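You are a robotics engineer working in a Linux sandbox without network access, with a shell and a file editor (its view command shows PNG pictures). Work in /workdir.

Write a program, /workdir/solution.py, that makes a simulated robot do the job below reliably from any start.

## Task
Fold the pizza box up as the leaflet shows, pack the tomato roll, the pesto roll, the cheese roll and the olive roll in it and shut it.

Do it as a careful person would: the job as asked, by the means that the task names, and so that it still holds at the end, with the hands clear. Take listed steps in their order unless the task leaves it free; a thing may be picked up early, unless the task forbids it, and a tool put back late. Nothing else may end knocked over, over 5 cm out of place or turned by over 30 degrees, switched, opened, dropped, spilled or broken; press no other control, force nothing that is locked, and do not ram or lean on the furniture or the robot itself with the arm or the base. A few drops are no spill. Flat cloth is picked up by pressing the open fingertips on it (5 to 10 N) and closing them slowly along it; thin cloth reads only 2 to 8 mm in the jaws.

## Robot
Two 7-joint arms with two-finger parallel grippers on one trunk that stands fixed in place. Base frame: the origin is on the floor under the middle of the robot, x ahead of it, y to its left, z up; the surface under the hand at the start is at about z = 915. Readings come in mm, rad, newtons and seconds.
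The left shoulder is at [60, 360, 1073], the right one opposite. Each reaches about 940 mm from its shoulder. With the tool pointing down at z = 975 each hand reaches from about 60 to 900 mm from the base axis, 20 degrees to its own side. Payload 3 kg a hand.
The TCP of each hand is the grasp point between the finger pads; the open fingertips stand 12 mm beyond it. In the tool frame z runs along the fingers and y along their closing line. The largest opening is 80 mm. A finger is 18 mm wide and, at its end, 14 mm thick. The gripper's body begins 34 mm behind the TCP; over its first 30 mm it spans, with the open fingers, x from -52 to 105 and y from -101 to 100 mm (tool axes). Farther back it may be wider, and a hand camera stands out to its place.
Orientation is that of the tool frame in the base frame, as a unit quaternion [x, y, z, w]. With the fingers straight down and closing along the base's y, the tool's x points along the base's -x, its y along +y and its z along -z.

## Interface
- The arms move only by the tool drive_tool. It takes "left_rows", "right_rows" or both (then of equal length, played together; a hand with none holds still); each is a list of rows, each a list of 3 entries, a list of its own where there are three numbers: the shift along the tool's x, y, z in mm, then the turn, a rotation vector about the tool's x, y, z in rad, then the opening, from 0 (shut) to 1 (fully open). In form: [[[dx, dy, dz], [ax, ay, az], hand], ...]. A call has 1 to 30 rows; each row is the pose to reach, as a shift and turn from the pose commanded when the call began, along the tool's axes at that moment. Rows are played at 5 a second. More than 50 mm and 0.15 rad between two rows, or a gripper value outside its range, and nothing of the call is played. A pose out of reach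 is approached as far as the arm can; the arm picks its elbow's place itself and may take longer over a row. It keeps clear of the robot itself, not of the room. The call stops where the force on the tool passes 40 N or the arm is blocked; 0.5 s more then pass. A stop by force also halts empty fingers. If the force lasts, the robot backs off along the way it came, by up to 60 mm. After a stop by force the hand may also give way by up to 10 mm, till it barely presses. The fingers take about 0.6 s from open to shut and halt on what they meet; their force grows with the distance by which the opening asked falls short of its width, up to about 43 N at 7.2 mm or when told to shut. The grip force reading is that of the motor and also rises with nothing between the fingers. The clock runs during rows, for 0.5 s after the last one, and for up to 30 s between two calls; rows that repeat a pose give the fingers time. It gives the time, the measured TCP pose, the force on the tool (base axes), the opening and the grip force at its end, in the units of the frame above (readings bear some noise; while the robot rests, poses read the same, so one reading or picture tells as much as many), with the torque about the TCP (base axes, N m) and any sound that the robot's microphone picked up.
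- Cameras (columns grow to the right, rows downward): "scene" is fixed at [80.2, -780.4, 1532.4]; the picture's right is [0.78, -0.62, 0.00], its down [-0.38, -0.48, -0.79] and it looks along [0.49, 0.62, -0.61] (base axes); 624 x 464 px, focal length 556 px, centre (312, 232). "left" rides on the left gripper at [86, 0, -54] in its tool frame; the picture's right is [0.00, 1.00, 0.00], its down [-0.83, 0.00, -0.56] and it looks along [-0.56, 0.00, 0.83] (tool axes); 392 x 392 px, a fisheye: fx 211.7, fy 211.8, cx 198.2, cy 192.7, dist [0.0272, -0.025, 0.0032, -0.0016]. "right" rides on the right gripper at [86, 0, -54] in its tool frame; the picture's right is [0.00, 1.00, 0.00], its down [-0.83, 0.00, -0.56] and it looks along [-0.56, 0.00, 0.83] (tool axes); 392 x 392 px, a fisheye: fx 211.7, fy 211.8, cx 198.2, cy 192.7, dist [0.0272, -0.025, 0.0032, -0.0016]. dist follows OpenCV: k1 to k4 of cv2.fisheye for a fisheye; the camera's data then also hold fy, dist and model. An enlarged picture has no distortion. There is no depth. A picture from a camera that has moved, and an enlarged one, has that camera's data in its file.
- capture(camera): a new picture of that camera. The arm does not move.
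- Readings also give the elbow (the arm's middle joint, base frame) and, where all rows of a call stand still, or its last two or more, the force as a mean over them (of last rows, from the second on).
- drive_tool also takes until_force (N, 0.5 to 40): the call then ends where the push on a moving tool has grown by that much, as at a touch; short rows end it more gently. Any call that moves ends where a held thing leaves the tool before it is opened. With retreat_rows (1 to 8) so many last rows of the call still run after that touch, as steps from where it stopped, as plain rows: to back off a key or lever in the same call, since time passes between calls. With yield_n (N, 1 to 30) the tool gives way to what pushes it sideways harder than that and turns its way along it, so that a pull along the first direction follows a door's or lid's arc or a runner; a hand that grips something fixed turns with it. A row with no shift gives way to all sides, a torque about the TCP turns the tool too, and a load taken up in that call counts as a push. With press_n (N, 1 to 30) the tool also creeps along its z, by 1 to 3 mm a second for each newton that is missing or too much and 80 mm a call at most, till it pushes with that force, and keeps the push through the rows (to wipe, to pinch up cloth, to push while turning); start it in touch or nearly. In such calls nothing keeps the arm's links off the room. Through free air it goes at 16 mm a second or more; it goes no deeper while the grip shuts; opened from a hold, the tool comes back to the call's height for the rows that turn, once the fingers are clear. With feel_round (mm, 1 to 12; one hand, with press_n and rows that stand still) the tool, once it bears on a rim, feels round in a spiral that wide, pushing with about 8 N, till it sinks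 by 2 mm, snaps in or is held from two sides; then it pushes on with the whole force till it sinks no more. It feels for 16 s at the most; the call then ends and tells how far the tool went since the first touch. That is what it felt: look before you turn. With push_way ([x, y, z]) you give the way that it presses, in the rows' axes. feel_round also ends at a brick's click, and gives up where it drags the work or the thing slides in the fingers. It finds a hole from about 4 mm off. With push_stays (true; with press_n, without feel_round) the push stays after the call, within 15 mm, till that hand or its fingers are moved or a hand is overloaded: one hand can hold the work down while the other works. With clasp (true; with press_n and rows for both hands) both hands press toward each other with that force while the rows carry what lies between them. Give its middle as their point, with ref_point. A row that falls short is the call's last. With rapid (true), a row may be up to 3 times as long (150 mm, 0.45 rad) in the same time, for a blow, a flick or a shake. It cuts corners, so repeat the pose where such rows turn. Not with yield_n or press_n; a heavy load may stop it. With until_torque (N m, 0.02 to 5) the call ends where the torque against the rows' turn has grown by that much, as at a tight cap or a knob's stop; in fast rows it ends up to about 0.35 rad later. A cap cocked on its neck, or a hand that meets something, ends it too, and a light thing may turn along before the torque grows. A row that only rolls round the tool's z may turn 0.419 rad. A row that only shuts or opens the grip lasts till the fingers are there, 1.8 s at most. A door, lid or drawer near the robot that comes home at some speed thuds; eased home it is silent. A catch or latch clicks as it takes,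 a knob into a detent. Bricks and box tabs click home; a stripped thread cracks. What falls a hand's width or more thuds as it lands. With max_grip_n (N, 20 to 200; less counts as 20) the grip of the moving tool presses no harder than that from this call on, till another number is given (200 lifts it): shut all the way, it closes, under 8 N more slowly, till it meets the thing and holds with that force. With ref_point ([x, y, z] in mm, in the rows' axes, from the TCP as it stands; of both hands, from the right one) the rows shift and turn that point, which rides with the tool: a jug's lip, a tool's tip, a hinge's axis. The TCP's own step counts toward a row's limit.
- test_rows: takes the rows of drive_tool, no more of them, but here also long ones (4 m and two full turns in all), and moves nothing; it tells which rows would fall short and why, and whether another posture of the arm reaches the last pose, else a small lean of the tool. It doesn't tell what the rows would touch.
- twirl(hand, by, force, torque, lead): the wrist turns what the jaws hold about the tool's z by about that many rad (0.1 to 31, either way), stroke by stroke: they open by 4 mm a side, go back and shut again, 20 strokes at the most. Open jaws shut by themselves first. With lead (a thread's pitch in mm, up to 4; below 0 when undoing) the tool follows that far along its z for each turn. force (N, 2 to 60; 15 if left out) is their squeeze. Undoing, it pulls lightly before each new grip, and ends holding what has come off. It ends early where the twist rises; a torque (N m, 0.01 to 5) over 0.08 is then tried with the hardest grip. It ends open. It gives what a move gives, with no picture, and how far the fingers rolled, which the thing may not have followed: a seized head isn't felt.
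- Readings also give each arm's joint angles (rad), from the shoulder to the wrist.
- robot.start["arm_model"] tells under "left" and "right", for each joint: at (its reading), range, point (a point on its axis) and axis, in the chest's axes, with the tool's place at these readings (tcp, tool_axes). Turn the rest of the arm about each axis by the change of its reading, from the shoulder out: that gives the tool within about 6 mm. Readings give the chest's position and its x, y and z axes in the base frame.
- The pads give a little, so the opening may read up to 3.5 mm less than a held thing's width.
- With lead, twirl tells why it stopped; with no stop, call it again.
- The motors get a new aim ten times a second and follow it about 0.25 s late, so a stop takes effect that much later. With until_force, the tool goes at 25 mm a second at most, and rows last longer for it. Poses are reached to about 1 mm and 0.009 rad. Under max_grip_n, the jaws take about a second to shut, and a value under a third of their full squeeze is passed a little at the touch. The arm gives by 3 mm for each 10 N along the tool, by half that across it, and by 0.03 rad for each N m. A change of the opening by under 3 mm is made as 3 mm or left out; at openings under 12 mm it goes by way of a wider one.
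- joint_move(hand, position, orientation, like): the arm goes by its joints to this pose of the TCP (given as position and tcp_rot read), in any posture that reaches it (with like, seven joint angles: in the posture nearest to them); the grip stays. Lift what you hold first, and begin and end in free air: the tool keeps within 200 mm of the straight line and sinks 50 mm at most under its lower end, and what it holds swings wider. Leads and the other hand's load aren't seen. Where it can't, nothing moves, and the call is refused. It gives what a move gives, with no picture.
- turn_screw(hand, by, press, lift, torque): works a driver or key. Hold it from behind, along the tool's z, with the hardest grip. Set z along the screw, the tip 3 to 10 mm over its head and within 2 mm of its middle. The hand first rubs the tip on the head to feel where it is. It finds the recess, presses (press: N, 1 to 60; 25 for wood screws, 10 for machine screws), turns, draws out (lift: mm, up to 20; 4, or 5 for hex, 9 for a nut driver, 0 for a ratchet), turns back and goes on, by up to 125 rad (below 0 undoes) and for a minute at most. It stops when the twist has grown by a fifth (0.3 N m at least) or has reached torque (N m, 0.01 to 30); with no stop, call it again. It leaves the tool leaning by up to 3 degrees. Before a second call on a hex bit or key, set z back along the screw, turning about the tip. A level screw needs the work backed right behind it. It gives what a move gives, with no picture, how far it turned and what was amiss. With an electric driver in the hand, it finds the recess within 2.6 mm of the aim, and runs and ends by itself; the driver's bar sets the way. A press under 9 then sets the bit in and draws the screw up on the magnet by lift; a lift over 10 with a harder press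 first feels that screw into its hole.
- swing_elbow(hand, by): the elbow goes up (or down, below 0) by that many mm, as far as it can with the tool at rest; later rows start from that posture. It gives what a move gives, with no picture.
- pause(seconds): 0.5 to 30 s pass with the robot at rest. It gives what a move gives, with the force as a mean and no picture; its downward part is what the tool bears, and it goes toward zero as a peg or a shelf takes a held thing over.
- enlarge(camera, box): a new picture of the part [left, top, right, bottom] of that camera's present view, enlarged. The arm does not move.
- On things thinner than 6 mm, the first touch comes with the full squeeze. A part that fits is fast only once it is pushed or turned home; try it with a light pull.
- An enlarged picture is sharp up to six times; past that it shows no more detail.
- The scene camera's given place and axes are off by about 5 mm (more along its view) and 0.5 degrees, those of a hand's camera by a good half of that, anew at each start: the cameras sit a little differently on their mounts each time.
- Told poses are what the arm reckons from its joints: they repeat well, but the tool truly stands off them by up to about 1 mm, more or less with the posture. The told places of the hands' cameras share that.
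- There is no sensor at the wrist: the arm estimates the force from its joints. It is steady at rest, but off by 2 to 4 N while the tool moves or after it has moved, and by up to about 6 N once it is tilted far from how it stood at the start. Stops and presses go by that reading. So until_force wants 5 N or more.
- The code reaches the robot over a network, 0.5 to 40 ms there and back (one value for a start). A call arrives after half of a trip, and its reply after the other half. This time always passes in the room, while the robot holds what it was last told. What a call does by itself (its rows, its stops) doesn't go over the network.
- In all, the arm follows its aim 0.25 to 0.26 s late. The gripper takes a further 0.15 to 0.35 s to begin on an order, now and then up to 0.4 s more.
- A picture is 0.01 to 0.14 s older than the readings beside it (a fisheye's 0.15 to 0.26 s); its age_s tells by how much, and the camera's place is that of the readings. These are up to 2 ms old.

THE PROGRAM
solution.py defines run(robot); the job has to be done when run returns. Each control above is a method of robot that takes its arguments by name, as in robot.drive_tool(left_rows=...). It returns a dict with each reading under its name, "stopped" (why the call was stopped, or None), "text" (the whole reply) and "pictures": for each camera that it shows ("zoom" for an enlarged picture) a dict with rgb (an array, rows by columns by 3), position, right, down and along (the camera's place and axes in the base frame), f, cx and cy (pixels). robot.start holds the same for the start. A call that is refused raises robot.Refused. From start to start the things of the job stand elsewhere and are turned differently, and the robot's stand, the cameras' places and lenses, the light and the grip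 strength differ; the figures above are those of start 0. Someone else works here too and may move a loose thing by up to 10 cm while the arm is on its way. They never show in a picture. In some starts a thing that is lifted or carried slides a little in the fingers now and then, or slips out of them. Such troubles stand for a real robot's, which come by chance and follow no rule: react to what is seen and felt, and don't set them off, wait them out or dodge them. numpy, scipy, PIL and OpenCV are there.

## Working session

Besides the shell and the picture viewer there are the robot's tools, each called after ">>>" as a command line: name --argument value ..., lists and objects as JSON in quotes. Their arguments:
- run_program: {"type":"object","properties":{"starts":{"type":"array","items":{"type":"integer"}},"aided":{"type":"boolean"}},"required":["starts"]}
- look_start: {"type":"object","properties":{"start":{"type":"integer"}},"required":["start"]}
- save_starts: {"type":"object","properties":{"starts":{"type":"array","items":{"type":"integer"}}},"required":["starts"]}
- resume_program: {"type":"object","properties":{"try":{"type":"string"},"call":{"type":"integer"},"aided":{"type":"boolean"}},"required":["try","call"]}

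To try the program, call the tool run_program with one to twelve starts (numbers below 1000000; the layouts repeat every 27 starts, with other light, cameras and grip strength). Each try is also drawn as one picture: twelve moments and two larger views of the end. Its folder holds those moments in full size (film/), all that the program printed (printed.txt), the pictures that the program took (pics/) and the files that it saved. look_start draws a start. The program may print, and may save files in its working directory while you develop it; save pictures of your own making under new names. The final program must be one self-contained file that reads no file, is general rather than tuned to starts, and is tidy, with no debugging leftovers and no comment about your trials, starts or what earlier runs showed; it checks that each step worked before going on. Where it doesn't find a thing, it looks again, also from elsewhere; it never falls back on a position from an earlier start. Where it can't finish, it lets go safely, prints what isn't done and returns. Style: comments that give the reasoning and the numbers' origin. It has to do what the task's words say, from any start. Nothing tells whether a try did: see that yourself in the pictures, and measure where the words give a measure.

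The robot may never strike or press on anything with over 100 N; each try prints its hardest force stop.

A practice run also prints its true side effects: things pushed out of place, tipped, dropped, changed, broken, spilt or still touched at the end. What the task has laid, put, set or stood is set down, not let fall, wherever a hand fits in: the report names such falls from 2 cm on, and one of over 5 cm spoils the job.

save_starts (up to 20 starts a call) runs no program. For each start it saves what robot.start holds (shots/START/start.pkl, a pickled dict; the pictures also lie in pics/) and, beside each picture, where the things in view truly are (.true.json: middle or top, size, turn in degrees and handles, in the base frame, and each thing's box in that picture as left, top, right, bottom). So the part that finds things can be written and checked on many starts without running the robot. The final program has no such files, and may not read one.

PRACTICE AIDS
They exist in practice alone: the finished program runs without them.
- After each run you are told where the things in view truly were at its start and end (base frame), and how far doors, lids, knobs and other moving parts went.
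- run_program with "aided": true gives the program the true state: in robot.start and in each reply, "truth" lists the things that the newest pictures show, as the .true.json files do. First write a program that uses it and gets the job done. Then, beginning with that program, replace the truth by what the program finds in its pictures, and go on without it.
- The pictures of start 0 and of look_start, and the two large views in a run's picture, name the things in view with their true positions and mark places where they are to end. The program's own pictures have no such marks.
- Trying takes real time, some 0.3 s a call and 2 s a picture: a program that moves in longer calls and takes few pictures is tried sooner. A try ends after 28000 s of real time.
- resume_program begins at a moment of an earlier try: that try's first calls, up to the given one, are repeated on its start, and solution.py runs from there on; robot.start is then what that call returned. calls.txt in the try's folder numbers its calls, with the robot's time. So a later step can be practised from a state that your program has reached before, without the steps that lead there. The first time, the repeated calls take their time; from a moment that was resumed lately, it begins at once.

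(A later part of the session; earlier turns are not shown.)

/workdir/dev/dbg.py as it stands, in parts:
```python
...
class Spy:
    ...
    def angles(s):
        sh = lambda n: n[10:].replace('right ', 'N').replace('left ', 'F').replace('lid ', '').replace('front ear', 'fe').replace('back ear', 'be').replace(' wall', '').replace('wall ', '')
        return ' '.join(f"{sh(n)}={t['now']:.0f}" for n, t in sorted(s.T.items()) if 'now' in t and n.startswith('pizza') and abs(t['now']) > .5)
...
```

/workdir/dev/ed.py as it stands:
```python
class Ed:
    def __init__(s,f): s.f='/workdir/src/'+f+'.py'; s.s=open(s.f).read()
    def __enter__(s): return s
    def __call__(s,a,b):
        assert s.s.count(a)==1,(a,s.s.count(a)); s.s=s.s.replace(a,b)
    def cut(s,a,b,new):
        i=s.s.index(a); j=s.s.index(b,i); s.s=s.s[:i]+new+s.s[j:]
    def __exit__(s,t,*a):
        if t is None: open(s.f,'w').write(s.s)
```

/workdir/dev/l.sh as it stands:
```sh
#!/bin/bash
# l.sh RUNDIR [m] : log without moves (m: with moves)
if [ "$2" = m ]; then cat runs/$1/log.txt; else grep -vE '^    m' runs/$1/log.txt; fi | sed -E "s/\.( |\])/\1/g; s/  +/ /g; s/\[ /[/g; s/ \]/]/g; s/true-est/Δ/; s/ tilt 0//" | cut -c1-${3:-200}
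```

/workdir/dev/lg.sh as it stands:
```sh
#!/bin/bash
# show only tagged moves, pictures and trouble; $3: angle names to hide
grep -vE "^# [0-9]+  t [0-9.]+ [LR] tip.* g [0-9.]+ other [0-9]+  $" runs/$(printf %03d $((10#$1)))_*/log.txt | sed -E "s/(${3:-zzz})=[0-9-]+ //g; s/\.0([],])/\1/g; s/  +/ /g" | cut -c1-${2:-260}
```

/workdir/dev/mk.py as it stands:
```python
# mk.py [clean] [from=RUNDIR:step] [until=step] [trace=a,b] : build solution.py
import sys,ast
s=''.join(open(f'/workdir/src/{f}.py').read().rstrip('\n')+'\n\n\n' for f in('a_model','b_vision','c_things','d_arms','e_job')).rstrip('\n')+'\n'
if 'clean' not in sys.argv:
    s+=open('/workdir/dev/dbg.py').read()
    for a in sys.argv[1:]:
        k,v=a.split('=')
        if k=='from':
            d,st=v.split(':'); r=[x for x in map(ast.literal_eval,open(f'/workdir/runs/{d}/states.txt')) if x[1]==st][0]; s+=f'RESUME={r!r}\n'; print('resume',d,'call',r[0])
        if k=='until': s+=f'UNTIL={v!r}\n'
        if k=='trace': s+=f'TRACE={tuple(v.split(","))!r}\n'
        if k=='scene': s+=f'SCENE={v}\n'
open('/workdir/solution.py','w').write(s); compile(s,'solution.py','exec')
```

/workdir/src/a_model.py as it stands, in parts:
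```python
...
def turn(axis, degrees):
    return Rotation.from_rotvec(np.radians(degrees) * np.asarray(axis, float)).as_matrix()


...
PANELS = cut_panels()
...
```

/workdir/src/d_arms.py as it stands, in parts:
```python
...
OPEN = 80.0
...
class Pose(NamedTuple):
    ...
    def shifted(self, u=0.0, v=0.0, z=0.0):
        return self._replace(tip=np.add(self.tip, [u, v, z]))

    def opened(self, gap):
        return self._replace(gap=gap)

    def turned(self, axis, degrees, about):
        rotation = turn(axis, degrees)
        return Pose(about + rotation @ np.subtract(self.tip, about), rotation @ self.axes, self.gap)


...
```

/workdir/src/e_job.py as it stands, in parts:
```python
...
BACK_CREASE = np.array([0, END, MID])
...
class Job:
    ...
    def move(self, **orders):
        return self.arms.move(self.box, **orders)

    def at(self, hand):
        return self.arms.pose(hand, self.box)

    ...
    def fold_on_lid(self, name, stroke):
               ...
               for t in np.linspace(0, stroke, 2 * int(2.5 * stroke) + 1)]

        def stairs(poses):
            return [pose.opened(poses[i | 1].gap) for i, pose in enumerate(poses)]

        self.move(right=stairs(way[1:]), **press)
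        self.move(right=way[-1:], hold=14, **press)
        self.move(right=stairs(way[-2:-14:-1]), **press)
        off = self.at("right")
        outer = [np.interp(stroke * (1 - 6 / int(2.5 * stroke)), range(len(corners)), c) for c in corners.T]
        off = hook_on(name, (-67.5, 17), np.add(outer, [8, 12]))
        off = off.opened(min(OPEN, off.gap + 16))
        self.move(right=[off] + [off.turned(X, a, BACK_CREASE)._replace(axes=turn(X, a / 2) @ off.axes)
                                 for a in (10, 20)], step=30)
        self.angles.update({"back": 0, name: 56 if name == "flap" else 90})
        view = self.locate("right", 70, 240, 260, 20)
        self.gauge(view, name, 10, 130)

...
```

```bash
cd /workdir && grep -n "def " dev/s3.py; sed -n '/^def hookfold/,/^def /p;/^def wing/,/^def /p' dev/s3.py | head -60; bash dev/l.sh 050_start0 m | sed -n '/== start_front/,/== pinch_back/p' | cut -c1-170
```

```text
1:def seat(d):
6:def earpinch(d,s):
8:    def q(x,v,op,z=10): return (S*[x,v,z],R,op/80)
15:def front(op,z=20,a=0): return ([0,-88.5,z],down(a),op)
16:def jaw(d2,H,lat,a,b,yaw):
20:def lead(way,n=1):
24:def tilted(a): return about(front(0),[0,-93,0],rx(a))
25:def raise_lid(d):
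29:    def hook(a):
38:def fold(d,d2,H,lat,yaw,end,a0=55):
41:    def arc(a):
60:def at(a):
63:def reraise(d):
70:def edge(v,z,lean):
72:def shut(d):
73:    def on(f):
75:    def two(p,lam=30,off=0):
77:    def b1(a): return two(np.array([91.5,1.5])+48*cs(a)+64*cs(a+25)+1.5*cs(a-65),off=15)
78:    def b2(f,r=64): return two(LC+r*dirn(f)+1.5*dirn(f+90),off=15*(f>30))
79:    def b3(f):
83:    def piv(psi,lam=40,p=(126,112)):
86:    def low(p): return piv(90,p=p+9*cs(-40))
87:    def l1(a): return low(np.array([91.5,1.5])+118*cs(a)+1.5*cs(a-90))
88:    def l2(f): return low(LC+70*dirn(f)+1.5*dirn(f+90))
93:    def drop(f): return two((96-69.3,51+64.8*np.tan(np.radians(f))+max(0,13*np.tan(np.radians(f))-7.5)))
97:    def flap(f,t,r=15): return edge(*(LC+173*dirn(f)+r*dirn(t-90)+1.5*dirn(t)),45)
== start_front_wall call 103 t 193
 m104 start_front_wall:1008 t196 L [56.9 -405.7 233.8] e [-0.1 -0.2 -0.2] F [-1.3 0.3 -0.5] w 79.7 g 0.1 
 m105 let_go_of_near_side:975 t198 R [92.3 58.8 27.8] e [-0.5 1.1 2.7] F [-1 -0.5 -1.7] w 55.7 g 0.0 
 m106 let_go_of_near_side:976 t199 R [100.6 80.6 70] e [-0 1.8 0.2] F [-0.9 -0.8 -2.6] w 55.7 g 0.0 
 m107 hold_near_side:982 t201 R [101.2 -37.9 83.5] e [0.1 1.9 -0.5] F [-0.6 0.9 -0.4] w 55.7 g 0.0 
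 m108 hold_near_side:984 t203 R [90.6 -43.7 20.3] e [-0.1 1.3 0.2] F [0.1 0 0] w 55.7 g 0.1 
 m109 hold_near_side:985 t205 R [90.6 -43.7 20.3] e [-0 1.3 0.2] F [0 -0.1 0] w 13.4 g 0.1 
 m110 grasp:825 t207 R [89.1 -44.7 25.1] e [-1.6 0.3 4.9] F [-1.3 1.6 9.1] w 2.6 g 43.0 
 m111 hold_near_side:987 t207 R [91.4 -44.4 28.5] e [0.7 0.6 0.4] F [0.4 -0.2 -0.6] w 2.6 g 43.6 
 m112 start_front_wall:1013 t212 R [90.9 -86.6 56.2] e [0.2 0 0.4] F [-1.7 1.8 3.7] w 2.6 g 42.7 
 m113 start_front_wall:1014 t215 R [91 -45 27.7] e [0.3 -0 -0.4] F [-0.7 0.4 0.7] w 2.6 g 43.1 
 m114 let_go_of_near_side:975 t217 R [91 -44.7 27.8] e [0.4 0.3 -0.3] F [-0.6 1.3 0.5] w 56.0 g 0.0 
 m115 let_go_of_near_side:976 t218 R [100 -39.8 77.4] e [0.7 0.8 0.2] F [-0.3 -0 -1.1] w 56.0 g 0.1 
 m116 hold_near_side:982 t220 R [100.5 83.4 78.3] e [0.4 0.1 -0.4] F [0.1 -0.3 -1.7] w 56.0 g 0.1 
 m117 hold_near_side:984 t221 R [90.9 58.4 20.3] e [0.2 0.4 0.1] F [-0.2 0.2 -0.6] w 56.0 g 0.0 
 m118 hold_near_side:985 t223 R [90.6 58.4 20.4] e [-0 0.4 0.2] F [-0.6 0.3 -0.1] w 14.4 g 1.7 
 m119 grasp:825 t229 R [89.5 58.8 22.7] e [-1.2 0.8 2.6] F [-0.9 -1.5 6] w 6.4 g 6.1 
 m120 grasp:830 t231 R [89.5 59.1 22.9] e [-1.2 1.1 2.8] F [0.1 0.3 -0.8] w 16.0 g 0.2 
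 m121 grasp:825 t232 R [88.6 59.1 24.6] e [-2 1.1 4.5] F [-0.6 1.6 2.8] w 2.6 g 42.5 
 m122 hold_near_side:987 t233 R [90.7 58.8 28.6] e [0 0.8 0.5] F [-0.5 0.2 -0.9] w 2.6 g 42.9 
 m123 look:731 t236 L [-24.9 -126.9 164] e [-0.4 0.1 0] F [-0.4 -1 -0.1] w 79.7 g 0.0 
 #124 fit ok [522.6 -216.7 178.7] share 0.75 doubt 0.4 {'front': 26} Δ u 0.6 v -0.7 yaw 0.3 tilt 1 | front=24 inner=1 Fbe=68 Ffe=71 Nbe=68 Nside=79 top=1
 end front=24 inner=1 Fbe=68 Ffe=71 Nbe=68 Nside=79 top=1 Δ u 0.6 v -0.7 yaw 0.3 tilt 1
== roll_over call 125 t 236
 slid to [526 -216.5 180] depth 90.0
 m126 look:731 t237 L [-24.8 -127 163.7] e [-0.3 -0 -0.3] F [-0.4 -1.1 -0.3] w 79.7 g 0.0 
 #127 fit ok [522.4 -216.1 178.8] share 0.81 doubt 0.4 {'front': 26} Δ u 0.4 v -0.1 yaw 0.2 tilt 1 | front=24 inner=1 Fbe=68 Ffe=71 Nbe=68 Nside=79 top=1
 m128 roll_over:1036 t239 L [30.5 -239.3 35.1] e [0.5 -0.1 -0.2] F [-1.1 -1.2 1.4] w 49.9 g 0.0 
 m129 roll_over:1037 t242 L [29.8 -162.2 89.8] e [-0.2 -0.9 0.8] F [-1.4 -4.9 3.3] w 49.6 g 0.0 
 m130 set_near_side:954 t242 R [85.8 61.9 28.3] e [-0 0.9 -0.1] F [1.5 0.7 -1.7] w 2.6 g 43.3 
 m131 roll_over:1039 t244 L [29.8 -133.5 93.1] e [-0.2 -0.5 0.1] F [-2.8 -2.8 2.2] w 49.6 g 0.1 
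 m132 roll_over:1040 t247 L [28.9 -80.1 57.1] e [-1.1 -0.6 1.2] F [-1 -5.1 6.6] w 49.3 g 0.0 
 m133 roll_over:1048 t248 L [29.4 -76.1 53.7] e [-0.6 0.1 1.4] F [-1.6 -4.7 5.3] w 44.2 g 0.1 
 m134 roll_over:1048 t249 L [29.5 -75.7 49.4] e [-0.5 -0.3 2] F [-0.2 -2.8 6.1] w 44.2 g 0.0 
 m135 roll_over:1048 t250 L [29.7 -74.2 44.5] e [-0.3 0.8 2] F [-1.1 -1.1 5.6] w 40.0 g 0.0 
 m136 roll_over:1048 t252 L [29.6 -74.3 40.1] e [-0.4 0.5 2.3] F [0.5 -1.3 5.8] w 38.1 g 3.7 
 m137 roll_over:1048 t252 L [29.7 -74.9 35.8] e [-0.3 0.5 3.1] F [-1.7 0.4 7.6] w 37.1 g 0.1 
 m138 roll_over:1048 t254 L [29.7 -75.6 30.3] e [-0.3 0.8 2.7] F [-0.4 -1 6.5] w 34.9 g 2.7 
 m139 roll_over:1048 t255 L [29.9 -77 26.4] e [-0.1 0.8 3.6] F [0.4 -0.5 3.8] w 31.7 g 3.6 STOP stopped in row 2 (left hand): the held thing left the tool; the commanded 
 m140 roll_over:1048 t257 L [29.8 -79.4 20.7] e [-0.2 0.1 2.4] F [-1.9 0.3 2.6] w 27.2 g 3.1 STOP stopped in row 2 (left hand): the held thing left the tool; the commande
 m141 roll_over:1048 t259 L [29.6 -82.8 20.2] e [-0.4 -0.3 1.3] F [-0.7 -2.1 1.7] w 21.1 g 5.6 STOP stopped in row 2 (left hand): the held thing left the tool; the comman
 m142 roll_over:1048 t260 L [30 -83.3 20.3] e [0 0.7 0.8] F [-0.9 -2 3.2] w 20.8 g 10.9 
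 m143 roll_over:1048 t262 L [30 -84.2 21.1] e [-0 1.3 1] F [-1.6 1.3 1.9] w 18.9 g 18.0 
 m144 roll_over:1048 t262 L [30 -85.4 22] e [0 1.6 1.3] F [-1.1 1.9 1.7] w 17.3 g 27.2 
 m145 roll_over:1048 t264 L [29.6 -88.6 22.6] e [-0.4 -0.1 1.3] F [-0.6 -0.9 2.7] w 9.0 g 43.0 
 m146 grasp:825 t265 L [29.7 -88.4 22.4] e [-0.3 0.1 5.1] F [0.6 -3 10.6] w 9.0 g 43.2 
 end back=-1 front=90 inner=109 Fbe=68 Ffe=90 Fside=88 Nbe=68 Nfe=90 Nside=89 top=72 Δ u -0.7 v 0.8 yaw 0.2 tilt 1
== seat_tabs call 147 t 265
 m148 seat_tabs:1057 t267 L [29.8 -88.5 22.6] e [-0.2 -0 5.3] F [-1.5 -0.8 0] w 32.0 g 0.0 
 m149 seat_tabs:1058 t269 L [0.1 -86.4 70.3] e [0.1 -0.4 0.3] F [-2.1 -0.9 0.1] w 0.0 g 33.0 
 m150 seat_tabs:1059 t270 L [0.4 -85.9 58.3] e [0.4 0.1 0.3] F [-0.4 0.1 2.6] w 0.0 g 32.7 
 m151 seat_tabs:1060 t272 L [0 -84.9 52.8] e [0 1.1 8.8] F [-2 -1.8 2.6] w 0.0 g 33.4 STOP stopped in row 3 (left hand): the force on the tool changed by as much as was a
 m152 seat_tabs:1062 t272 L [-0 -87.5 74.1] e [-0 -1.5 -0.9] F [-1.4 -0.7 -0.7] w 0.0 g 33.4 
 end back=-1 front=90 inner=97 Fbe=68 Ffe=90 Fside=89 Nbe=68 Nfe=90 Nside=89 top=82 Δ u -0.7 v 0.8 yaw 0.2 tilt 1
== hold_front_wall call 153 t 272
 m154 hold_front_wall:1065 t273 L [29.9 -89.4 74.2] e [-0.1 -0.9 -0.8] F [-2.2 -1.8 0] w 32.0 g 0.1 
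 m155 hold_front_wall:1066 t274 L [30 -88.9 19.4] e [0 -0.4 -0.6] F [-0.9 -0.6 1.8] w 32.0 g 0.0 
 m156 grasp:825 t276 L [30 -88.8 19.5] e [0 -0.3 -0.5] F [-1.2 0.2 1.7] w 9.3 g 43.6 
 m157 hold_front_wall:1069 t278 R [86.2 61.4 27] e [0.1 -0.3 0.2] F [-0.2 -0 -1.1] w 39.7 g 0.1 
 m158 hold_front_wall:1070 t279 R [85.5 62.3 96.6] e [-0.6 0.6 -0.2] F [-0.1 -0.6 -1.8] w 39.7 g 0.0 
 end front=90 inner=98 Fbe=68 Ffe=90 Fside=89 Nbe=68 Nfe=90 Nside=89 top=82 Δ u -0.6 v -0.2 yaw 0.2
== pinch_back_ears call 159 t 279
```

```bash
cd /workdir && sed -n 16,23p dev/s3.py; sed -n 38,59p dev/s3.py; bash dev/lg.sh 34 2>/dev/null | grep -n -iE "off|up|out" | head -10
```

```text
def jaw(d2,H,lat,a,b,yaw):
    # a: the outer tip corner of the inner finger, b: the pad corner of the outer finger, both as (out from the crease, z)
    a=np.array(a,float); b=np.array(b,float); L=np.linalg.norm(b-a); e=(b-a)/L; w=L-15; m=b-e*w/2; d3=np.array([d2[0],d2[1],0.])
    return (d3*(H+m[0])+np.array(lat,float)+[0,0,m[1]],rv(np.cross(d3,[0,0,1])*np.arctan2(e[1],e[0]))@down(yaw),min(1,w/80))
def lead(way,n=1):
    # the jaws get their order n rows before the arm
    return [(w[0],w[1],way[min(i+n,len(way)-1)][2]) for i,w in enumerate(way)]
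BK=[0,91.5,1.5]
def fold(d,d2,H,lat,yaw,end,a0=55):
    J=lambda a,b: jaw(d2,H,lat,a,b,yaw); A=np.array([-67.5,3.]); Z=np.r_[np.array(d2)*H,20]+lat
    r=np.hypot(*(J((-47,39),(43,8))[0][1:]-[91.5,1.5]))
    def arc(a):
        q=J((-47,39),(43,8)); p=np.array([q[0][0],*(np.array([91.5,1.5])+r*cs(a+8))]); return (p,rx(min(15,a/2))@q[1],1)
    d.go(right=[up(arc(a0),60),arc(a0)],left=[tilted(10)])
    d.go(right=[arc(a) for a in np.arange(a0-10,5,-10)]+[J((-47,39),(43,8))],tag='pushed down',step=25); d.look()
    d.go(right=[J((-65,39),(25,8))],step=6,tag='hooked')
    d.go(left=[tilted(0)],hold=1); d.look()
    d.go(right=[J((-67,28),(25,6)),J((-67.5,16),(25,5)),J((-67.5,8),(25,4)),J((-67.5,4),(25,4))],step=5,tag='flat')
    PR=dict(press_n=20,push_stays=True,keep=True)
    d.go(right=[J((-67.5,4),(25,4))],hold=5,tag='press',**PR); d.look()
    B=np.array([(25,4),(16.5,10),(6.5,16),(-3.5,22),(-13.5,24),(-21.5,20),(-25.5,16)]); T=np.linspace(0,end,int(end*2.5)+1)
    P=np.c_[np.interp(T,range(7),B[:,0]),np.interp(T,range(7),B[:,1])]
    fine=lambda P: [J(A+[0,1],b) for p,q in zip(P,P[1:]) for b in((p+q)/2,q)]
    stair=lambda w: [(x[0],x[1],w[i|1][2]) for i,x in enumerate(w)]
    d.go(right=stair(fine(P)),tag='fold',**PR); d.zoom(Z,120)
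    back=P[::-1][:7]
    d.go(right=[J(A+[0,1],P[-1])]*15,tag='held',**PR); d.look()
    d.go(right=stair(fine(back)),tag='back',**PR); d.look()
    q=J(A+[0,14],back[-1]+[8,12]); q=(q[0],q[1],min(1,q[2]+.2))
    d.go(right=[q]+[about(q,BK,rx(a))[:1]+(rx(min(15,a/2))@q[1],q[2]) for a in(10,20)],step=30); d.sync('right'); d.look()
```

```bash
cd /workdir && python3 - <<'E'
exec(open('/workdir/dev/ed.py').read())
with Ed('e_job') as e:
    e.cut('''        off = self.at("right")
        outer = [np.interp''','''        self.angles.update({"back": 0, name''','''        # Opened while they still press, the fingers would jam on the lid.
        off = way[-13].shifted(z=16)
        self.move(right=[off], step=8, hold=1)
        off = off.shifted(*4 * (PANELS[name][1] + Z)).opened(min(OPEN, off.gap + 24))
        self.move(right=[off] + [off.turned(X, a, BACK_CREASE)._replace(axes=turn(X, a / 2) @ off.axes)
                                 for a in (10, 20)], step=30)
''')
E
sed -n '/def fold_on_lid/,/def fold_lid/p' src/e_job.py | tail -14; python3 dev/mk.py from=050_start0:fold_lid
```

```text
        self.move(right=stairs(way[1:]), **press)
        self.move(right=way[-1:], hold=14, **press)
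        self.move(right=stairs(way[-2:-14:-1]), **press)
        # Opened while they still press, the fingers would jam on the lid.
        off = way[-13].shifted(z=16)
        self.move(right=[off], step=8, hold=1)
        off = off.shifted(*4 * (PANELS[name][1] + Z)).opened(min(OPEN, off.gap + 24))
        self.move(right=[off] + [off.turned(X, a, BACK_CREASE)._replace(axes=turn(X, a / 2) @ off.axes)
                                 for a in (10, 20)], step=30)
        self.angles.update({"back": 0, name: 56 if name == "flap" else 90})
        view = self.locate("right", 70, 240, 260, 20)
        self.gauge(view, name, 10, 130)

    def fold_lid(self):
resume 050_start0 call 184
```

>>> resume_program --try "050_start0" --call 184 --aided true

```text
start 0: the program ran to its end; ended at 559 s after 128 calls; force stops 0; side effects: none; picture: runs/051_start0/film.png
truly, at the start (base frame, mm): pizza box middle [628.0, -220.0, 916.0], turned 174.0 degrees; tomato roll middle [637.0, 67.0, 929.0], turned -88.0 degrees; pizza box inside top [627.0, -221.0, 918.0], turned 174.0 degrees; pesto roll middle [634.0, 151.0, 929.0], turned -18.0 degrees; cheese roll middle [553.0, 64.0, 929.0], turned 52.0 degrees; olive roll middle [550.0, 147.0, 929.0], turned 122.0 degrees; pizza box right back ear middle [505.0, -322.0, 916.0], turned to 0.0 degrees (shut 90.0, open 0.0); pizza box right side middle [518.0, -207.0, 916.0], turned to 0.0 degrees (shut 90.0, open 0.0); pizza box back wall middle [615.0, -335.0, 916.0], turned to -0.0 degrees (shut 90.0, open 0.0); pizza box right lid wing middle [502.0, -437.0, 916.0], turned to 0.0 degrees (shut 90.0, open 0.0); pizza box lid middle [603.0, -444.0, 916.0], turned to 0.0 degrees (shut 90.0, open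 0.0); pizza box right front ear middle [531.0, -91.0, 916.0], turned to -0.0 degrees (shut 90.0, open 0.0); pizza box left back ear middle [725.0, -346.0, 916.0], turned to 0.0 degrees (shut 90.0, open 0.0); pizza box front wall middle [640.0, -104.0, 916.0], turned to -0.0 degrees (shut 90.0, open 0.0); pizza box left side middle [738.0, -232.0, 916.0], turned to 0.0 degrees (shut 90.0, open 0.0); kitchen scale tare button middle [726.0, 277.0, 934.0], slid to -0.0 (shut 0.0, open 2.0)
truly, at the end (base frame, mm): pizza box middle [528.0, -161.0, 916.0], turned 180.0 degrees; tomato roll middle [562.0, -193.0, 928.0], turned -90.0 degrees; pizza box inside top [528.0, -163.0, 918.0], turned 180.0 degrees; pesto roll middle [497.0, -195.0, 928.0], turned -18.0 degrees; cheese roll middle [563.0, -129.0, 928.0], turned 54.0 degrees; olive roll middle [499.0, -123.0, 928.0], turned 126.0 degrees; pizza box wall top middle [528.0, -73.0, 965.0], turned to 80.9 degrees (shut 90.0, open 0.0); pizza box lid middle [528.0, -168.0, 963.0], turned to 93.5 degrees (shut 90.0, open 0.0); pizza box back wall middle [528.0, -254.0, 941.0], turned to 87.4 degrees (shut 90.0, open 0.0); pizza box front wall middle [528.0, -70.0, 941.0], turned to 89.5 degrees (shut 90.0, open 0.0); pizza box left back ear middle [587.0, -250.0, 941.0], turned to 89.7 degrees (shut 90.0, open 0.0); pizza box inner wall middle [528.0, -77.0, 942.0], turned to 98.1 degrees (shut 90.0, open 0.0); pizza box right front ear middle [470.0, -73.0, 941.0], turned to 89.6 degrees (shut 90.0, open 0.0); pizza box left lid wing middle [610.0, -166.0, 944.0], turned to 90.1 degrees (shut 90.0, open 0.0); pizza box right back ear middle [468.0, -250.0, 941.0], turned to 89.7 degrees (shut 90.0, open 0.0); pizza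 box left side middle [615.0, -161.0, 941.0], turned to 89.4 degrees (shut 90.0, open 0.0)
truly, parts that move: pizza box right back ear turns from 90 (shut) to 0 (open) degrees: 0 at the start, 0 to 150.8 on the way, 89.7 at the end; pizza box right side turns from 90 (shut) to 0 (open) degrees: 0 at the start, 0 to 90 on the way, 88.7 at the end; pizza box back wall turns from 90 (shut) to 0 (open) degrees: -0 at the start, -5.7 to 90.5 on the way, 87.4 at the end; pizza box right lid wing turns from 90 (shut) to 0 (open) degrees: 0 at the start, -0.1 to 155.5 on the way, 89.2 at the end; pizza box lid turns from 90 (shut) to 0 (open) degrees: 0 at the start, -3.5 to 93.5 on the way, 93.5 at the end; pizza box right front ear turns from 90 (shut) to 0 (open) degrees: -0 at the start, -0 to 90.4 on the way, 89.6 at the end; pizza box left back ear turns from 90 (shut) to 0 (open) degrees: 0 at the start, 0 to 152.7 on the way, 89.7 at the end; pizza box front wall turns from 90 (shut) to 0 (open) degrees: -0 at the start, -0 to 90.7 on the way, 89.5 at the end
finished
```

```bash
cd /workdir && bash dev/l.sh 051_start0 && bash dev/l.sh 051_start0 m | tail -12
```

```text
== fold_lid call 185 t 330
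 slid to [526 -164.6 180] depth 90.0
 #198 fit ok [527.1 -164.5 180.1] share 0.67 doubt 0.5 Δ u 0.1 v -0.5 yaw -0.1 | front=90 inner=99 Ffe=90 Fwing=91 Fside=89 lid=-1 Nbe=87 Nfe=90 Nside=89 top=82
 gauge ('wing', -1) 88.0 true 90.8
 slid to [526 -164.6 180] depth 90.0
 #211 fit ok [525.5 -164.3 180.7] share 0.63 doubt 0.5 Δ u -2.5 v -0.3 yaw -0.7 | front=90 inner=99 Ffe=90 Fwing=91 Fside=89 lid=-1 Nbe=87 Nfe=90 Nside=89 top=82
 gauge ('wing', 1) 88.0 true None
 slid to [526 -164.6 180] depth 90.0
 #224 fit ok [527.9 -163 179.7] share 0.63 doubt 0.5 Δ u 0.9 v 1.0 yaw 0.3 | front=90 inner=99 Ffe=90 Fwing=91 Fside=89 lid=-1 Nbe=87 Nfe=90 Nside=89 top=82
 gauge flap 55.0 true None
 end front=90 inner=99 Ffe=90 Fwing=91 Fside=89 lid=-1 Nbe=87 Nfe=90 Nside=89 top=82 Δ u 0.9 v 1.0 yaw 0.3
== raise_lid call 225 t 416
 #232 fit ok [528.2 -162.4 180] share 0.76 doubt 0.5 {'back': 34} Δ u 0.2 v 1.6 yaw 0.0 | front=90 inner=99 Ffe=90 Fside=89 flap=56 Nbe=88 Nfe=90 Nwing=89 Nside=89 top=81
 end front=90 inner=99 Ffe=90 Fside=89 flap=56 Nbe=88 Nfe=90 Nwing=89 Nside=89 top=81 Δ u 0.2 v 1.6 yaw 0.0
== set_box_down call 233 t 434
 slid to [526 -158.9 180] depth 90.0
 #237 fit ok [527.9 -163.8 180] share 0.79 doubt 0.5 {'back': 34} Δ u -0.1 v 0.2 yaw -0.0 | front=90 inner=98 Ffe=90 Fside=89 flap=56 Nbe=87 Nfe=90 Nwing=89 Nside=89 top=81
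 end front=90 inner=98 Ffe=90 Fside=89 flap=56 Nbe=87 Nfe=90 Nside=89 top=81 Δ u -0.1 v 0.2 yaw -0.0
== pack call 239 t 440
 end back=35 front=90 inner=98 Fbe=88 Fside=89 Nbe=87 Nfe=90 Nside=89 top=81 Δ u -0.1 v 0.2 yaw -0.0
== shut call 290 t 509
 #292 fit ok [527.9 -163.4 180] share 0.74 doubt 0.5 {'back': 34} Δ u -0.1 v 0.6 yaw 0.0 | back=35 front=90 inner=98 Fbe=88 Fside=89 flap=56 Nbe=87 Nfe=90 Nside=89 top=81
 #311 fit ok [527.5 -162.8 179.5] share 0.72 doubt 0.6 Δ u -0.5 v -1.8 yaw 0.5 | back=87 front=90 inner=98 Fbe=90 Fwing=90 lid=94 flap=86 Nbe=90 Nfe=90 top=81
 end back=87 front=90 inner=98 Fbe=90 Fwing=90 Fside=89 lid=94 Nbe=90 Nfe=90 top=81 Δ u -0.5 v -1.8 yaw 0.5
 m301 shut:1266 t538 R [-0.2 61.1 78.3] e [-0.2 -0.2 0.3] F [2.1 1.3 -1.2] w 80.0 g 0.1 
 m302 shut:1267 t540 R [0.1 58.6 53.3] e [0.1 0.3 0.9] F [0.6 3.3 -0.3] w 80.0 g 0.1 
 m303 shut:1273 t542 L [-0.1 -104.4 93.9] e [-0.1 -0 0.3] F [-1.5 0.4 -0.7] w 80.0 g 0.0 
 m304 shut:1275 t545 L [-0.8 -82 79] e [-0.8 -1.5 0.4] F [-0.4 -5 1.8] w 80.0 g 0.1 
 m305 shut:1277 t547 L [-0.5 -86.5 59.6] e [-0.5 -1.4 -0.3] F [-1.6 -2.7 1.9] w 80.0 g 0.1 R [-0.5 57.8 49] e [-0.5 1.5 0.6] F [1.5 4.3 1.4] w 80.0 g 0.1 
 m306 shut:1279 t549 L [-0.2 -105.9 61.9] e [-0.2 -0.8 0] F [-1.9 1.9 -0.2] w 80.0 g 0.0 
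 m307 shut:1280 t551 L [0.1 -66.6 97.1] e [0.1 0.5 0.5] F [-1.7 0.7 0.8] w 80.0 g 0.1 
 m308 shut:1281 t555 L [-0.5 -67.6 56.3] e [-0.5 -0.5 0.7] F [-0.9 2.7 2] w 80.0 g 0.1 
 m309 shut:1283 t557 L [-0 -155.8 192.7] e [-0 -0.7 0.1] F [-0.5 2.9 -0.6] w 80.0 g 0.1 R [0.2 72.2 253.9] e [0.2 0.7 0.2] F [0.4 0.8 -1.4] w 80.0 g 0.0 
 m310 look:731 t559 R [-16 60.1 194.5] e [-0 0.1 0.5] F [-0.7 0.9 0.1] w 80.0 g 0.0 
 #311 fit ok [527.5 -162.8 179.5] share 0.72 doubt 0.6 Δ u -0.5 v -1.8 yaw 0.5 | back=87 front=90 inner=98 Fbe=90 Fwing=90 lid=94 flap=86 Nbe=90 Nfe=90 top=81
 end back=87 front=90 inner=98 Fbe=90 Fwing=90 Fside=89 lid=94 Nbe=90 Nfe=90 top=81 Δ u -0.5 v -1.8 yaw 0.5
```

View /workdir/runs/051_start0/film.png

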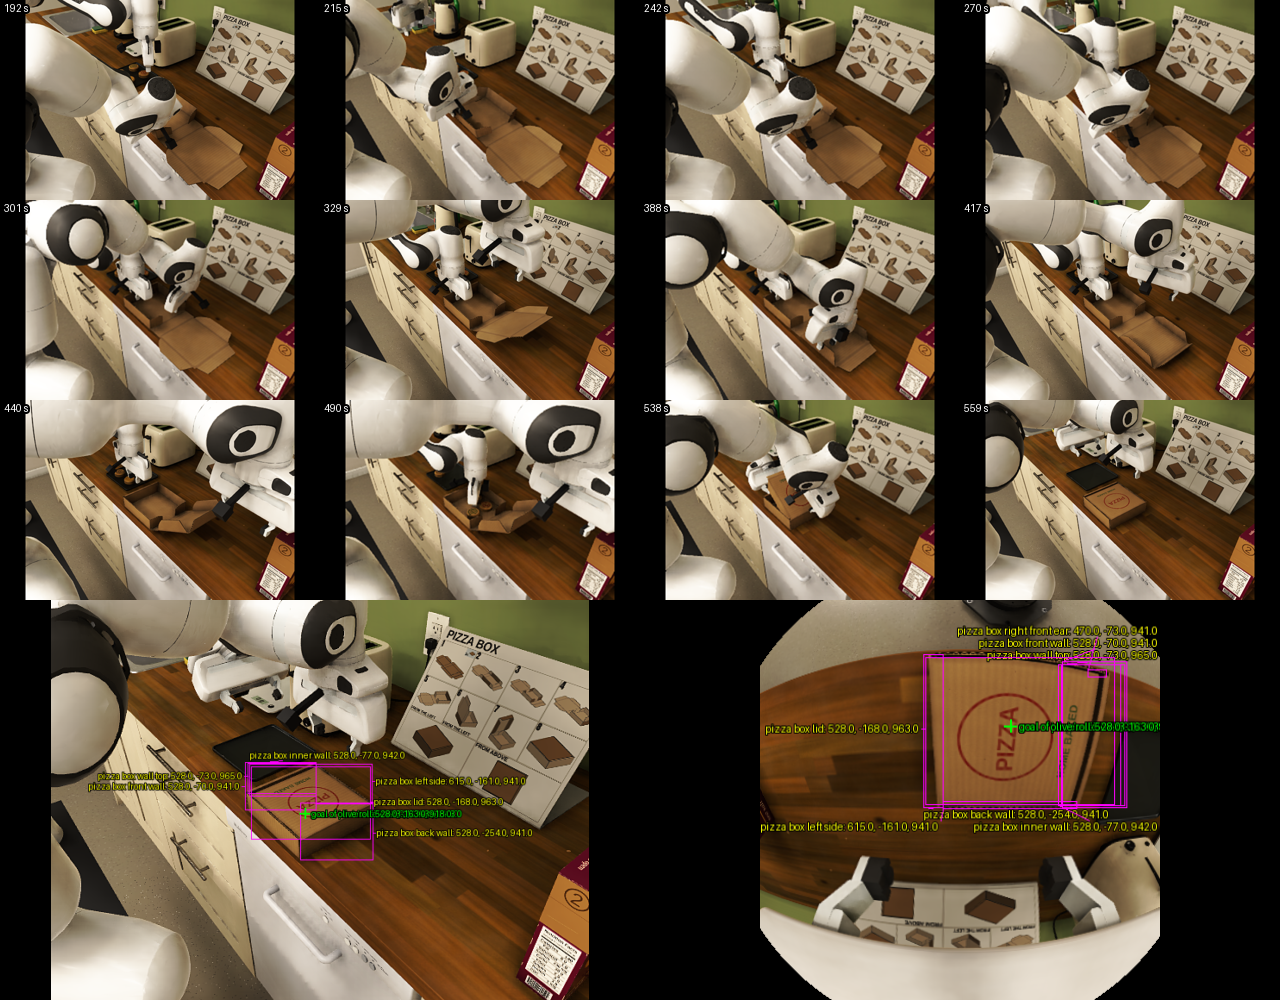

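```bash
cd /workdir; mkdir -p bak && cp -r src bak/src_051; bash dev/l.sh 051_start0 m | sed -n '/== pack/,/== shut/p' | cut -c1-150 | head -26; bash dev/l.sh 051_start0 m | sed -n '/== shut/,/m301/p' | cut -c1-190
```

```text
== pack call 239 t 440
 m240 look:731 t442 L [-45 -276.2 213.8] e [-0.7 0 -0.2] F [-1.4 -1 0.3] w 80.0 g 0.1 
 m242 pack_roll:1220 t445 L [-106.4 -229.8 159.9] e [-0.2 0.4 -0.1] F [0.5 -1.9 1.8] w 64.0 g 0.0 
 m243 look:731 t446 L [-106.1 -230.4 79.9] e [0.1 -0.2 -0.1] F [-1.3 -1.4 0.6] w 64.0 g 0.1 
 m245 pack_roll:1227 t447 L [-108 -228.9 10.6] e [0.3 -0.7 -0.4] F [-2 -1 3.2] w 64.0 g 0.0 
 m246 pack_roll:1228 t449 L [-108 -228.8 10.7] e [0.2 -0.6 -0.3] F [-2 -1 3.2] w 43.8 g 4.0 
 m247 pack_roll:1229 t452 L [-33.7 31.6 67.6] e [-0.7 -1.4 -0.4] F [-1.4 -1.1 1] w 43.8 g 3.9 
 m248 pack_roll:1230 t453 L [-32.7 32.6 29.5] e [0.3 -0.4 -0.5] F [-1.3 -0.3 0.8] w 43.8 g 3.6 
 m249 pack_roll:1231 t454 L [-33.2 32.3 9.6] e [-0.2 -0.7 -0.4] F [-0.9 -1.1 2.7] w 43.8 g 4.0 
 m250 pack_roll:1232 t456 L [-33.3 32.1 9.3] e [-0.3 -0.9 -0.7] F [-0.6 -0.4 1.5] w 58.6 g 0.0 
 m251 pack_roll:1233 t457 L [-33 32.6 84] e [-0 -0.4 -1] F [-1.1 -0.3 0.6] w 58.6 g 0.0 
 m252 look:731 t458 L [-32.7 32.8 119.3] e [0.3 -0.2 -0.7] F [-1.1 -0.9 1.1] w 63.7 g 0.1 
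 m254 pack_roll:1220 t462 L [-103.4 -312.6 160] e [-0.1 -0.4 0] F [-1 -0.3 0.6] w 63.7 g 0.1 
 m255 look:731 t463 L [-103 -312.9 80.5] e [0.3 -0.7 0.5] F [-0.7 -1.5 1] w 63.7 g 0.1 
 m257 pack_roll:1227 t464 L [-103.3 -315.3 11.8] e [0 -0.1 0.8] F [-1.1 -0.6 2.4] w 63.7 g 0.0 
 m258 pack_roll:1228 t466 L [-103.3 -315.4 11.7] e [0 -0.2 0.7] F [-0.8 -0.3 1.4] w 44.2 g 4.0 STOP stopped in row 6 (left hand): the held thing left 
 m259 pack_roll:1229 t470 L [31.7 32.3 68.6] e [-1.3 -0.7 0.6] F [-0.2 0.1 0.1] w 44.2 g 2.8 
 m260 pack_roll:1230 t471 L [32.4 32 29.6] e [-0.6 -1 -0.4] F [-1.2 -1.9 1.4] w 44.2 g 3.1 
 m261 pack_roll:1231 t472 L [32.3 31.9 10.8] e [-0.7 -1.1 0.8] F [-1.4 -0.8 1.6] w 44.2 g 3.9 
 m262 pack_roll:1232 t475 L [33 33 10.6] e [-0 0 0.6] F [-1.4 -0.6 1.9] w 59.2 g 0.1 
 m263 pack_roll:1233 t476 L [31.8 33 85.4] e [-1.2 0 0.4] F [-2.2 -0.8 0.3] w 59.2 g 0.0 
 m264 look:731 t477 L [32.7 33.6 120.2] e [-0.3 0.6 0.2] F [-1.1 -0.6 0.4] w 64.3 g 0.1 
 m266 pack_roll:1220 t479 L [-23.9 -227.3 160.5] e [-0.6 -0.1 0.5] F [-0.8 0 1.6] w 64.3 g 0.1 
 m267 look:731 t480 L [-23.5 -226.9 80.3] e [-0.2 0.3 0.3] F [-1.5 -3 2.6] w 64.3 g 0.1 
 m269 pack_roll:1227 t482 L [-21.5 -227.7 10.2] e [-0.3 0.5 -0.8] F [-1.7 -2.2 1.7] w 64.3 g 0.1 
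 m270 pack_roll:1228 t484 L [-21.5 -228 10.4] e [-0.3 0.2 -0.6] F [-2 -1.9 1.6] w 44.2 g 3.5 
== shut call 290 t 509
 m291 look:731 t511 R [34 149.3 273.9] e [0 -0.7 -0.1] F [0.2 0.8 0] w 80.0 g 0.0 
 #292 fit ok [527.9 -163.4 180] share 0.74 doubt 0.5 {'back': 34} Δ u -0.1 v 0.6 yaw 0.0 | back=35 front=90 inner=98 Fbe=88 Fside=89 flap=56 Nbe=87 Nfe=90 Nside=89 top=81
 m293 shut:1243 t516 L [0.1 -114.4 38] e [0.1 0.1 -0.2] F [-1.5 1.4 0.7] w 80.0 g 0.1 R [0.4 322.7 59.1] e [0.4 0.5 -0.1] F [2.1 0.2 -0.3] w 80.0 g 0.0 
 m294 shut:1245 t517 L [-1.2 -97.7 38.1] e [-1.2 -0.2 -0.1] F [-1 -0.6 0.7] w 80.0 g 0.1 
 m295 shut:1246 t520 R [-0 137.7 196.9] e [-0 -0.1 0.5] F [0.5 0.9 -1.5] w 80.0 g 0.0 
 m296 shut:1251 t523 R [-0.1 99.7 114.2] e [-0.1 -0.2 0.5] F [0.9 0.8 -1.7] w 80.0 g 0.1 
 m297 shut:1252 t527 R [0.3 44.5 88.5] e [0.3 0.4 0.5] F [0.7 2.6 0.7] w 80.0 g 0.1 
 m298 shut:1253 t530 R [-0.2 250.9 106.1] e [-0.2 0.7 0] F [1 -0.7 -1.9] w 80.0 g 0.1 
 m299 shut:1264 t534 R [0.2 196.5 67.7] e [0.2 0.1 0.1] F [0.9 1.3 -1.5] w 80.0 g 0.2 
 m300 shut:1265 t536 R [-0.2 112.8 80.6] e [-0.2 -0.6 -0] F [1.1 1.1 -0.9] w 80.0 g 0.1 
 m301 shut:1266 t538 R [-0.2 61.1 78.3] e [-0.2 -0.2 0.3] F [2.1 1.3 -1.2] w 80.0 g 0.1 
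```

```bash
cd /workdir && cat dev/dry2.py dev/fake.py
```

```text
# dry2.py [all] START|xe,y ... : kinematic dry run of the real program (vision stubbed)
import sys,os,json,traceback; sys.path.insert(0,'/workdir/dev'); from fake import *
XE={0:435,1:585,2:585,3:385,4:435,5:535,6:285,7:535,8:585,9:535,10:485,11:385,12:535,13:585}
src=''.join(open(f'/workdir/src/{f}.py').read().rstrip('\n')+'\n\n\n' for f in('a_model','b_vision','c_things','d_arms','e_job'))
every='all' in sys.argv
for a in [a for a in sys.argv[1:] if a!='all']:
    n=int(a.split(',')[0]); dy=int(a.split(',')[1]) if ',' in a else 0; T={}
    for c in('scene','left','right'):
        for t in json.load(open(f'/workdir/shots/{n}/pics/000_{c}.true.json'))['things']: T[t['name']]=t
    b=T['pizza box']; B=(b['centre'][0],b['centre'][1]+dy,b['yaw']); rolls=np.array([T[k+' roll']['centre'][:2] for k in('tomato','pesto','cheese','olive')])+[0,dy]; xe=XE[n]
    G={}; exec(src,G); f=Fake(n,B,xe); J=G['Job']; Fr=G['Frame']; tinedge=rolls[:,1].min()-60; print('start',a,B,xe)
    def survey(s): s.box=Fr(*B); s.counter=Fr(xe,B[1],180); [s.locate('right',*v) for v in[(70,30,280,-10),(0,170,280,80),(90,130,280,0)]]
    J.survey=survey; J.fit=lambda s,*a,**k: True; J.picture=lambda s,h: None; J.gauge=lambda s,v,name,*a: s.angles[name]
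    J.calibrate=lambda s,h,vs: [s.locate(h,*v) for v in vs]
    def room(s,v,w): s.room[w]=s.counter.from_room([xe,tinedge if w<0 else tinedge-640,915])[1]
    J.measure_room=room
    def bte(s): s.drag_blank(30,0); s.box=Fr(xe+76.5,B[1],180)
    J.bring_to_edge=bte
    def grasp(s,h,p,t): s.move(**{h:[p.opened(0)]},hold=3); s.holder=h
    J.grasp=grasp
    G['find_rolls']=lambda v,ar,reach: [G['Roll'](p,np.array(h)) for p,h in zip(rolls,G['FILLINGS'].values())] if reach>100 else [G['Roll'](np.array(ar[:2]),None)]
    dt=f.drive_tool
    def dt2(**k):
        r=dt(**k); g,err,lim,low=f.res; st=[x for x in traceback.extract_stack() if x.name not in('move','look','locate','dt2')][-1]
        if every or g[0]<35 or max(err.values())>1 or min(low.values())<5: print('  ',st.name,st.lineno,f.rep,where(f,job.box) if os.environ.get('W') else '')
        return r
    f.drive_tool=dt2; sl=J.slide_to
    def sl2(s,p): print('   slide',np.round(p),'depth',round(p.x-xe)); sl(s,p)
    J.slide_to=sl2; job=J(f)
    for st in G['STEPS']: getattr(job,st)()
    print('   t',round(f.t))
# kinematic stand-in for the robot: reach, joint limits and clearances, no physics
import numpy as np,pickle,sys
from scipy.spatial.transform import Rotation as Rot
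DH=[(0,.333,0),(0,0,-90),(0,.316,90),(.0825,0,90),(-.0825,.384,-90),(0,0,90),(.088,0,90)]
LO=np.array([-2.862,-1.728,-2.862,-3.037,-2.862,.017,-2.862]); HI=np.array([2.862,1.728,2.862,-.105,2.862,3.717,2.862])
SP={1:[(0,-.08,0,.055),(0,-.03,0,.06),(0,0,-.12,.06),(0,0,-.17,.06),(0,0,-.25,.07)],2:[(0,0,.03,.055),(0,0,.08,.055),(0,-.12,0,.055),(0,-.17,0,.055)],
3:[(0,0,-.06,.05),(0,0,-.1,.06),(.08,.06,0,.052),(.08,.02,0,.052)],4:[(0,0,.02,.052),(0,0,.06,.052),(-.08,.095,0,.055),(-.08,.06,0,.052)],
5:[(0,.03,0,.05),(0,.082,0,.05),(0,0,-.22,.055),(0,.03,-.17,.055),(0,.05,-.12,.048),(0,.06,-.06,.048)],
6:[(0,0,0,.05),(.04,.015,0,.05),(.085,.035,0,.05),(.085,-.02,0,.05)],7:[(0,0,.07,.046),(.02,.04,.08,.025),(.04,.02,.08,.025),(.04,.06,.085,.02),(.06,.04,.085,.02)]}
HS=[(0,y,z,r) for y in(-78,-45,-15,15,45,78) for z,r in((-57,24),(-80,26))]+[(86,0,-60,20),(60,0,-70,16),(0,0,0,14),(0,0,-20,20)]
def Tm(a,d,al,q):
    ca,sa=np.cos(np.radians(al)),np.sin(np.radians(al)); c,s=np.cos(q),np.sin(q)
    return np.array([[c,-s,0,a*1000],[s*ca,c*ca,-sa,-sa*d*1000],[s*sa,c*sa,ca,ca*d*1000],[0,0,0,1]])
class Arm:
    def __init__(s,h,j):
        s.h=h; s.g=1 if h=='right' else -1; s.B=np.eye(4); s.B[:3,3]=[60,-360*s.g,740]
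        s.q=np.array([s.g*j[0],j[1],s.g*j[2],-j[3],s.g*j[4],np.pi-j[5],s.g*(j[6]+np.pi/4)])
        s.E=np.eye(4); s.E[2,3]=207; s.E[:3,:3]=Rot.from_rotvec([0,0,np.pi-s.g*np.pi/4]).as_matrix()
    def fk(s,q):
        T=s.B; L=[]
        for (a,d,al),x in zip(DH,q): T=T@Tm(a,d,al,x); L.append(T)
        return L,T@s.E
    def ik(s,p,R):
        q=s.q.copy()
        for i in range(60):
            L,T=s.fk(q); e=np.r_[(p-T[:3,3])/300,Rot.from_matrix(R@T[:3,:3].T).as_rotvec()]
            if i>4 and np.linalg.norm(e)<3e-4: break
            O=np.array([l[:3,3] for l in L]); Z=np.array([l[:3,2] for l in L])
            J=np.r_[np.cross(Z,T[:3,3]-O).T/300,Z.T]
            x=(2*q-LO-HI)/(HI-LO)
            if q[3]>-.48 and (np.linalg.pinv(J)@e)[3]>0: J[:,3]=0
            W=np.diag(np.where(abs(x)>.985,.02,1)); Ji=W@J.T@np.linalg.inv(J@W@J.T+(2e-4+.05*(e@e)*(i>8))*np.eye(6))
            dq=Ji@e
            if i<5:
                y=np.cross([0,0,1.],O[4]-O[1]); y/=np.linalg.norm(y); g=np.r_[np.cross(Z[:3],O[3]-O[:3])@y/300,0,0,0,0]
                n=-.25*x**15-.6*g*((O[3]-O[1])@y/300); n[2]-=.1*q[2]
                dq=dq+(np.eye(7)-Ji@J)@n
            dq*=min(1,.2/max(1e-9,abs(dq).max())); q=np.clip(q+dq,LO,HI); q[3]=min(q[3],-.47)
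        L,T=s.fk(q); e=np.linalg.norm(p-T[:3,3])+300*np.linalg.norm(Rot.from_matrix(R@T[:3,:3].T).as_rotvec())
        if e<25: s.q=q
        return e
    def spheres(s):
        L,T=s.fk(s.q); o=[]
        for k,v in SP.items():
            v=np.array(v)*1000; o.append(np.c_[v[:,:3]@L[k-1][:3,:3].T+L[k-1][:3,3],v[:,3],np.full(len(v),k)])
        v=np.array(HS,float); o.append(np.c_[v[:,:3]@T[:3,:3].T+T[:3,3],v[:,3],np.full(len(v),8)])
        return np.vstack(o)
class Refused(Exception): pass
class Fake:
    fake=True; Refused=Refused
    def __init__(s,start=0,box=None,xe=435,say=True):
        st=pickle.load(open(f'/workdir/shots/{start}/start.pkl','rb')); s.A={h:Arm(h,st[h+'_joint angles']) for h in('left','right')}
        s.w={'left':80,'right':80}; s.t=0; s.box=box; s.xe=xe; s.cmd={h:a.fk(a.q)[1] for h,a in s.A.items()}; s.pics=st['pictures']; s.start=s.reply(); s.rep=''
    def reply(s):
        r={'stopped':None,'text':'','t':round(s.t,1),'pictures':s.pics,'truth':[{'name':'pizza box','centre':[s.box[0],s.box[1],916],'yaw':s.box[2],'tilt':0}]}
        for h,a in s.A.items():
            T=s.cmd[h]; r.update({h+'_position':T[:3,3].tolist(),h+'_tcp_rot':Rot.from_matrix(T[:3,:3]).as_quat().tolist(),h+'_ft_force':[0,0,0],h+'_torque':[0,0,0],h+'_gripper_width':s.w[h],h+'_grip_force':0,h+'_joint angles':a.q.tolist(),h+'_elbow':a.fk(a.q)[0][3][:3,3].tolist()})
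        return r
    def capture(s,**k): return s.reply()
    enlarge=pause=capture
    def gap(s):
        a,b=s.A['left'].spheres(),s.A['right'].spheres(); D=np.linalg.norm(a[:,None,:3]-b[None,:,:3],axis=2)-a[:,None,3]-b[None,:,3]
        i,j=np.unravel_index(D.argmin(),D.shape); return D[i,j],int(a[i,4]),int(b[j,4])
    def drive_tool(s,left_rows=None,right_rows=None,**k):
        rows={h:r for h,r in(('left',left_rows),('right',right_rows)) if r}; c0=dict(s.cmd); g=(999,0,0); err={h:0 for h in rows}; lim={h:(9,0) for h in rows}; low={h:999 for h in rows}
        for i in range(len(next(iter(rows.values())))):
            for h,r in rows.items():
                D=np.eye(4); D[:3,3]=r[i][0]; D[:3,:3]=Rot.from_rotvec(r[i][1]).as_matrix(); T=c0[h]@D
                assert np.linalg.norm(T[:3,3]-s.cmd[h][:3,3])<50.01, 'row too long'
                s.cmd[h]=T; s.w[h]=max(2.6,80*r[i][2]); a=s.A[h]
                err[h]=max(err[h],a.ik(T[:3,3],T[:3,:3])); m=np.minimum(a.q-LO,HI-a.q); m[3]=min(m[3],-.47-a.q[3]); lim[h]=min(lim[h],(m.min(),m.argmin()+1))
                P=a.spheres(); P=P[(P[:,4]>2)&((P[:,4]<8)|(P[:,3]>20))]; dx=np.maximum(0,s.xe-P[:,0]); low[h]=min(low[h],(np.hypot(dx,np.maximum(0,P[:,2]-915))-P[:,3]).min())
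            g=min(g,s.gap()); s.t+=.2
        s.t+=.5; s.res=(g,err,lim,low)
        s.rep=f'gap {g[0]:.0f} L{g[1]}R{g[2]} '+' '.join(f"{h[0]}: "+(f'ERR {err[h]:.0f} ' if err[h]>1 else '')+f'lim {lim[h][0]:.2f} j{lim[h][1]} low {low[h]:.0f}' for h in rows)
        return s.reply()
def where(f,fr):
    a,b=f.A['left'].spheres(),f.A['right'].spheres(); D=np.linalg.norm(a[:,None,:3]-b[None,:,:3],axis=2)-a[:,None,3]-b[None,:,3]
    i,j=np.unravel_index(D.argmin(),D.shape); return f"L{fr.from_room(a[i,:3]).round()} R{fr.from_room(b[j,:3]).round()} qL {f.A['left'].q.round(1)} qR {f.A['right'].q.round(1)}"
```

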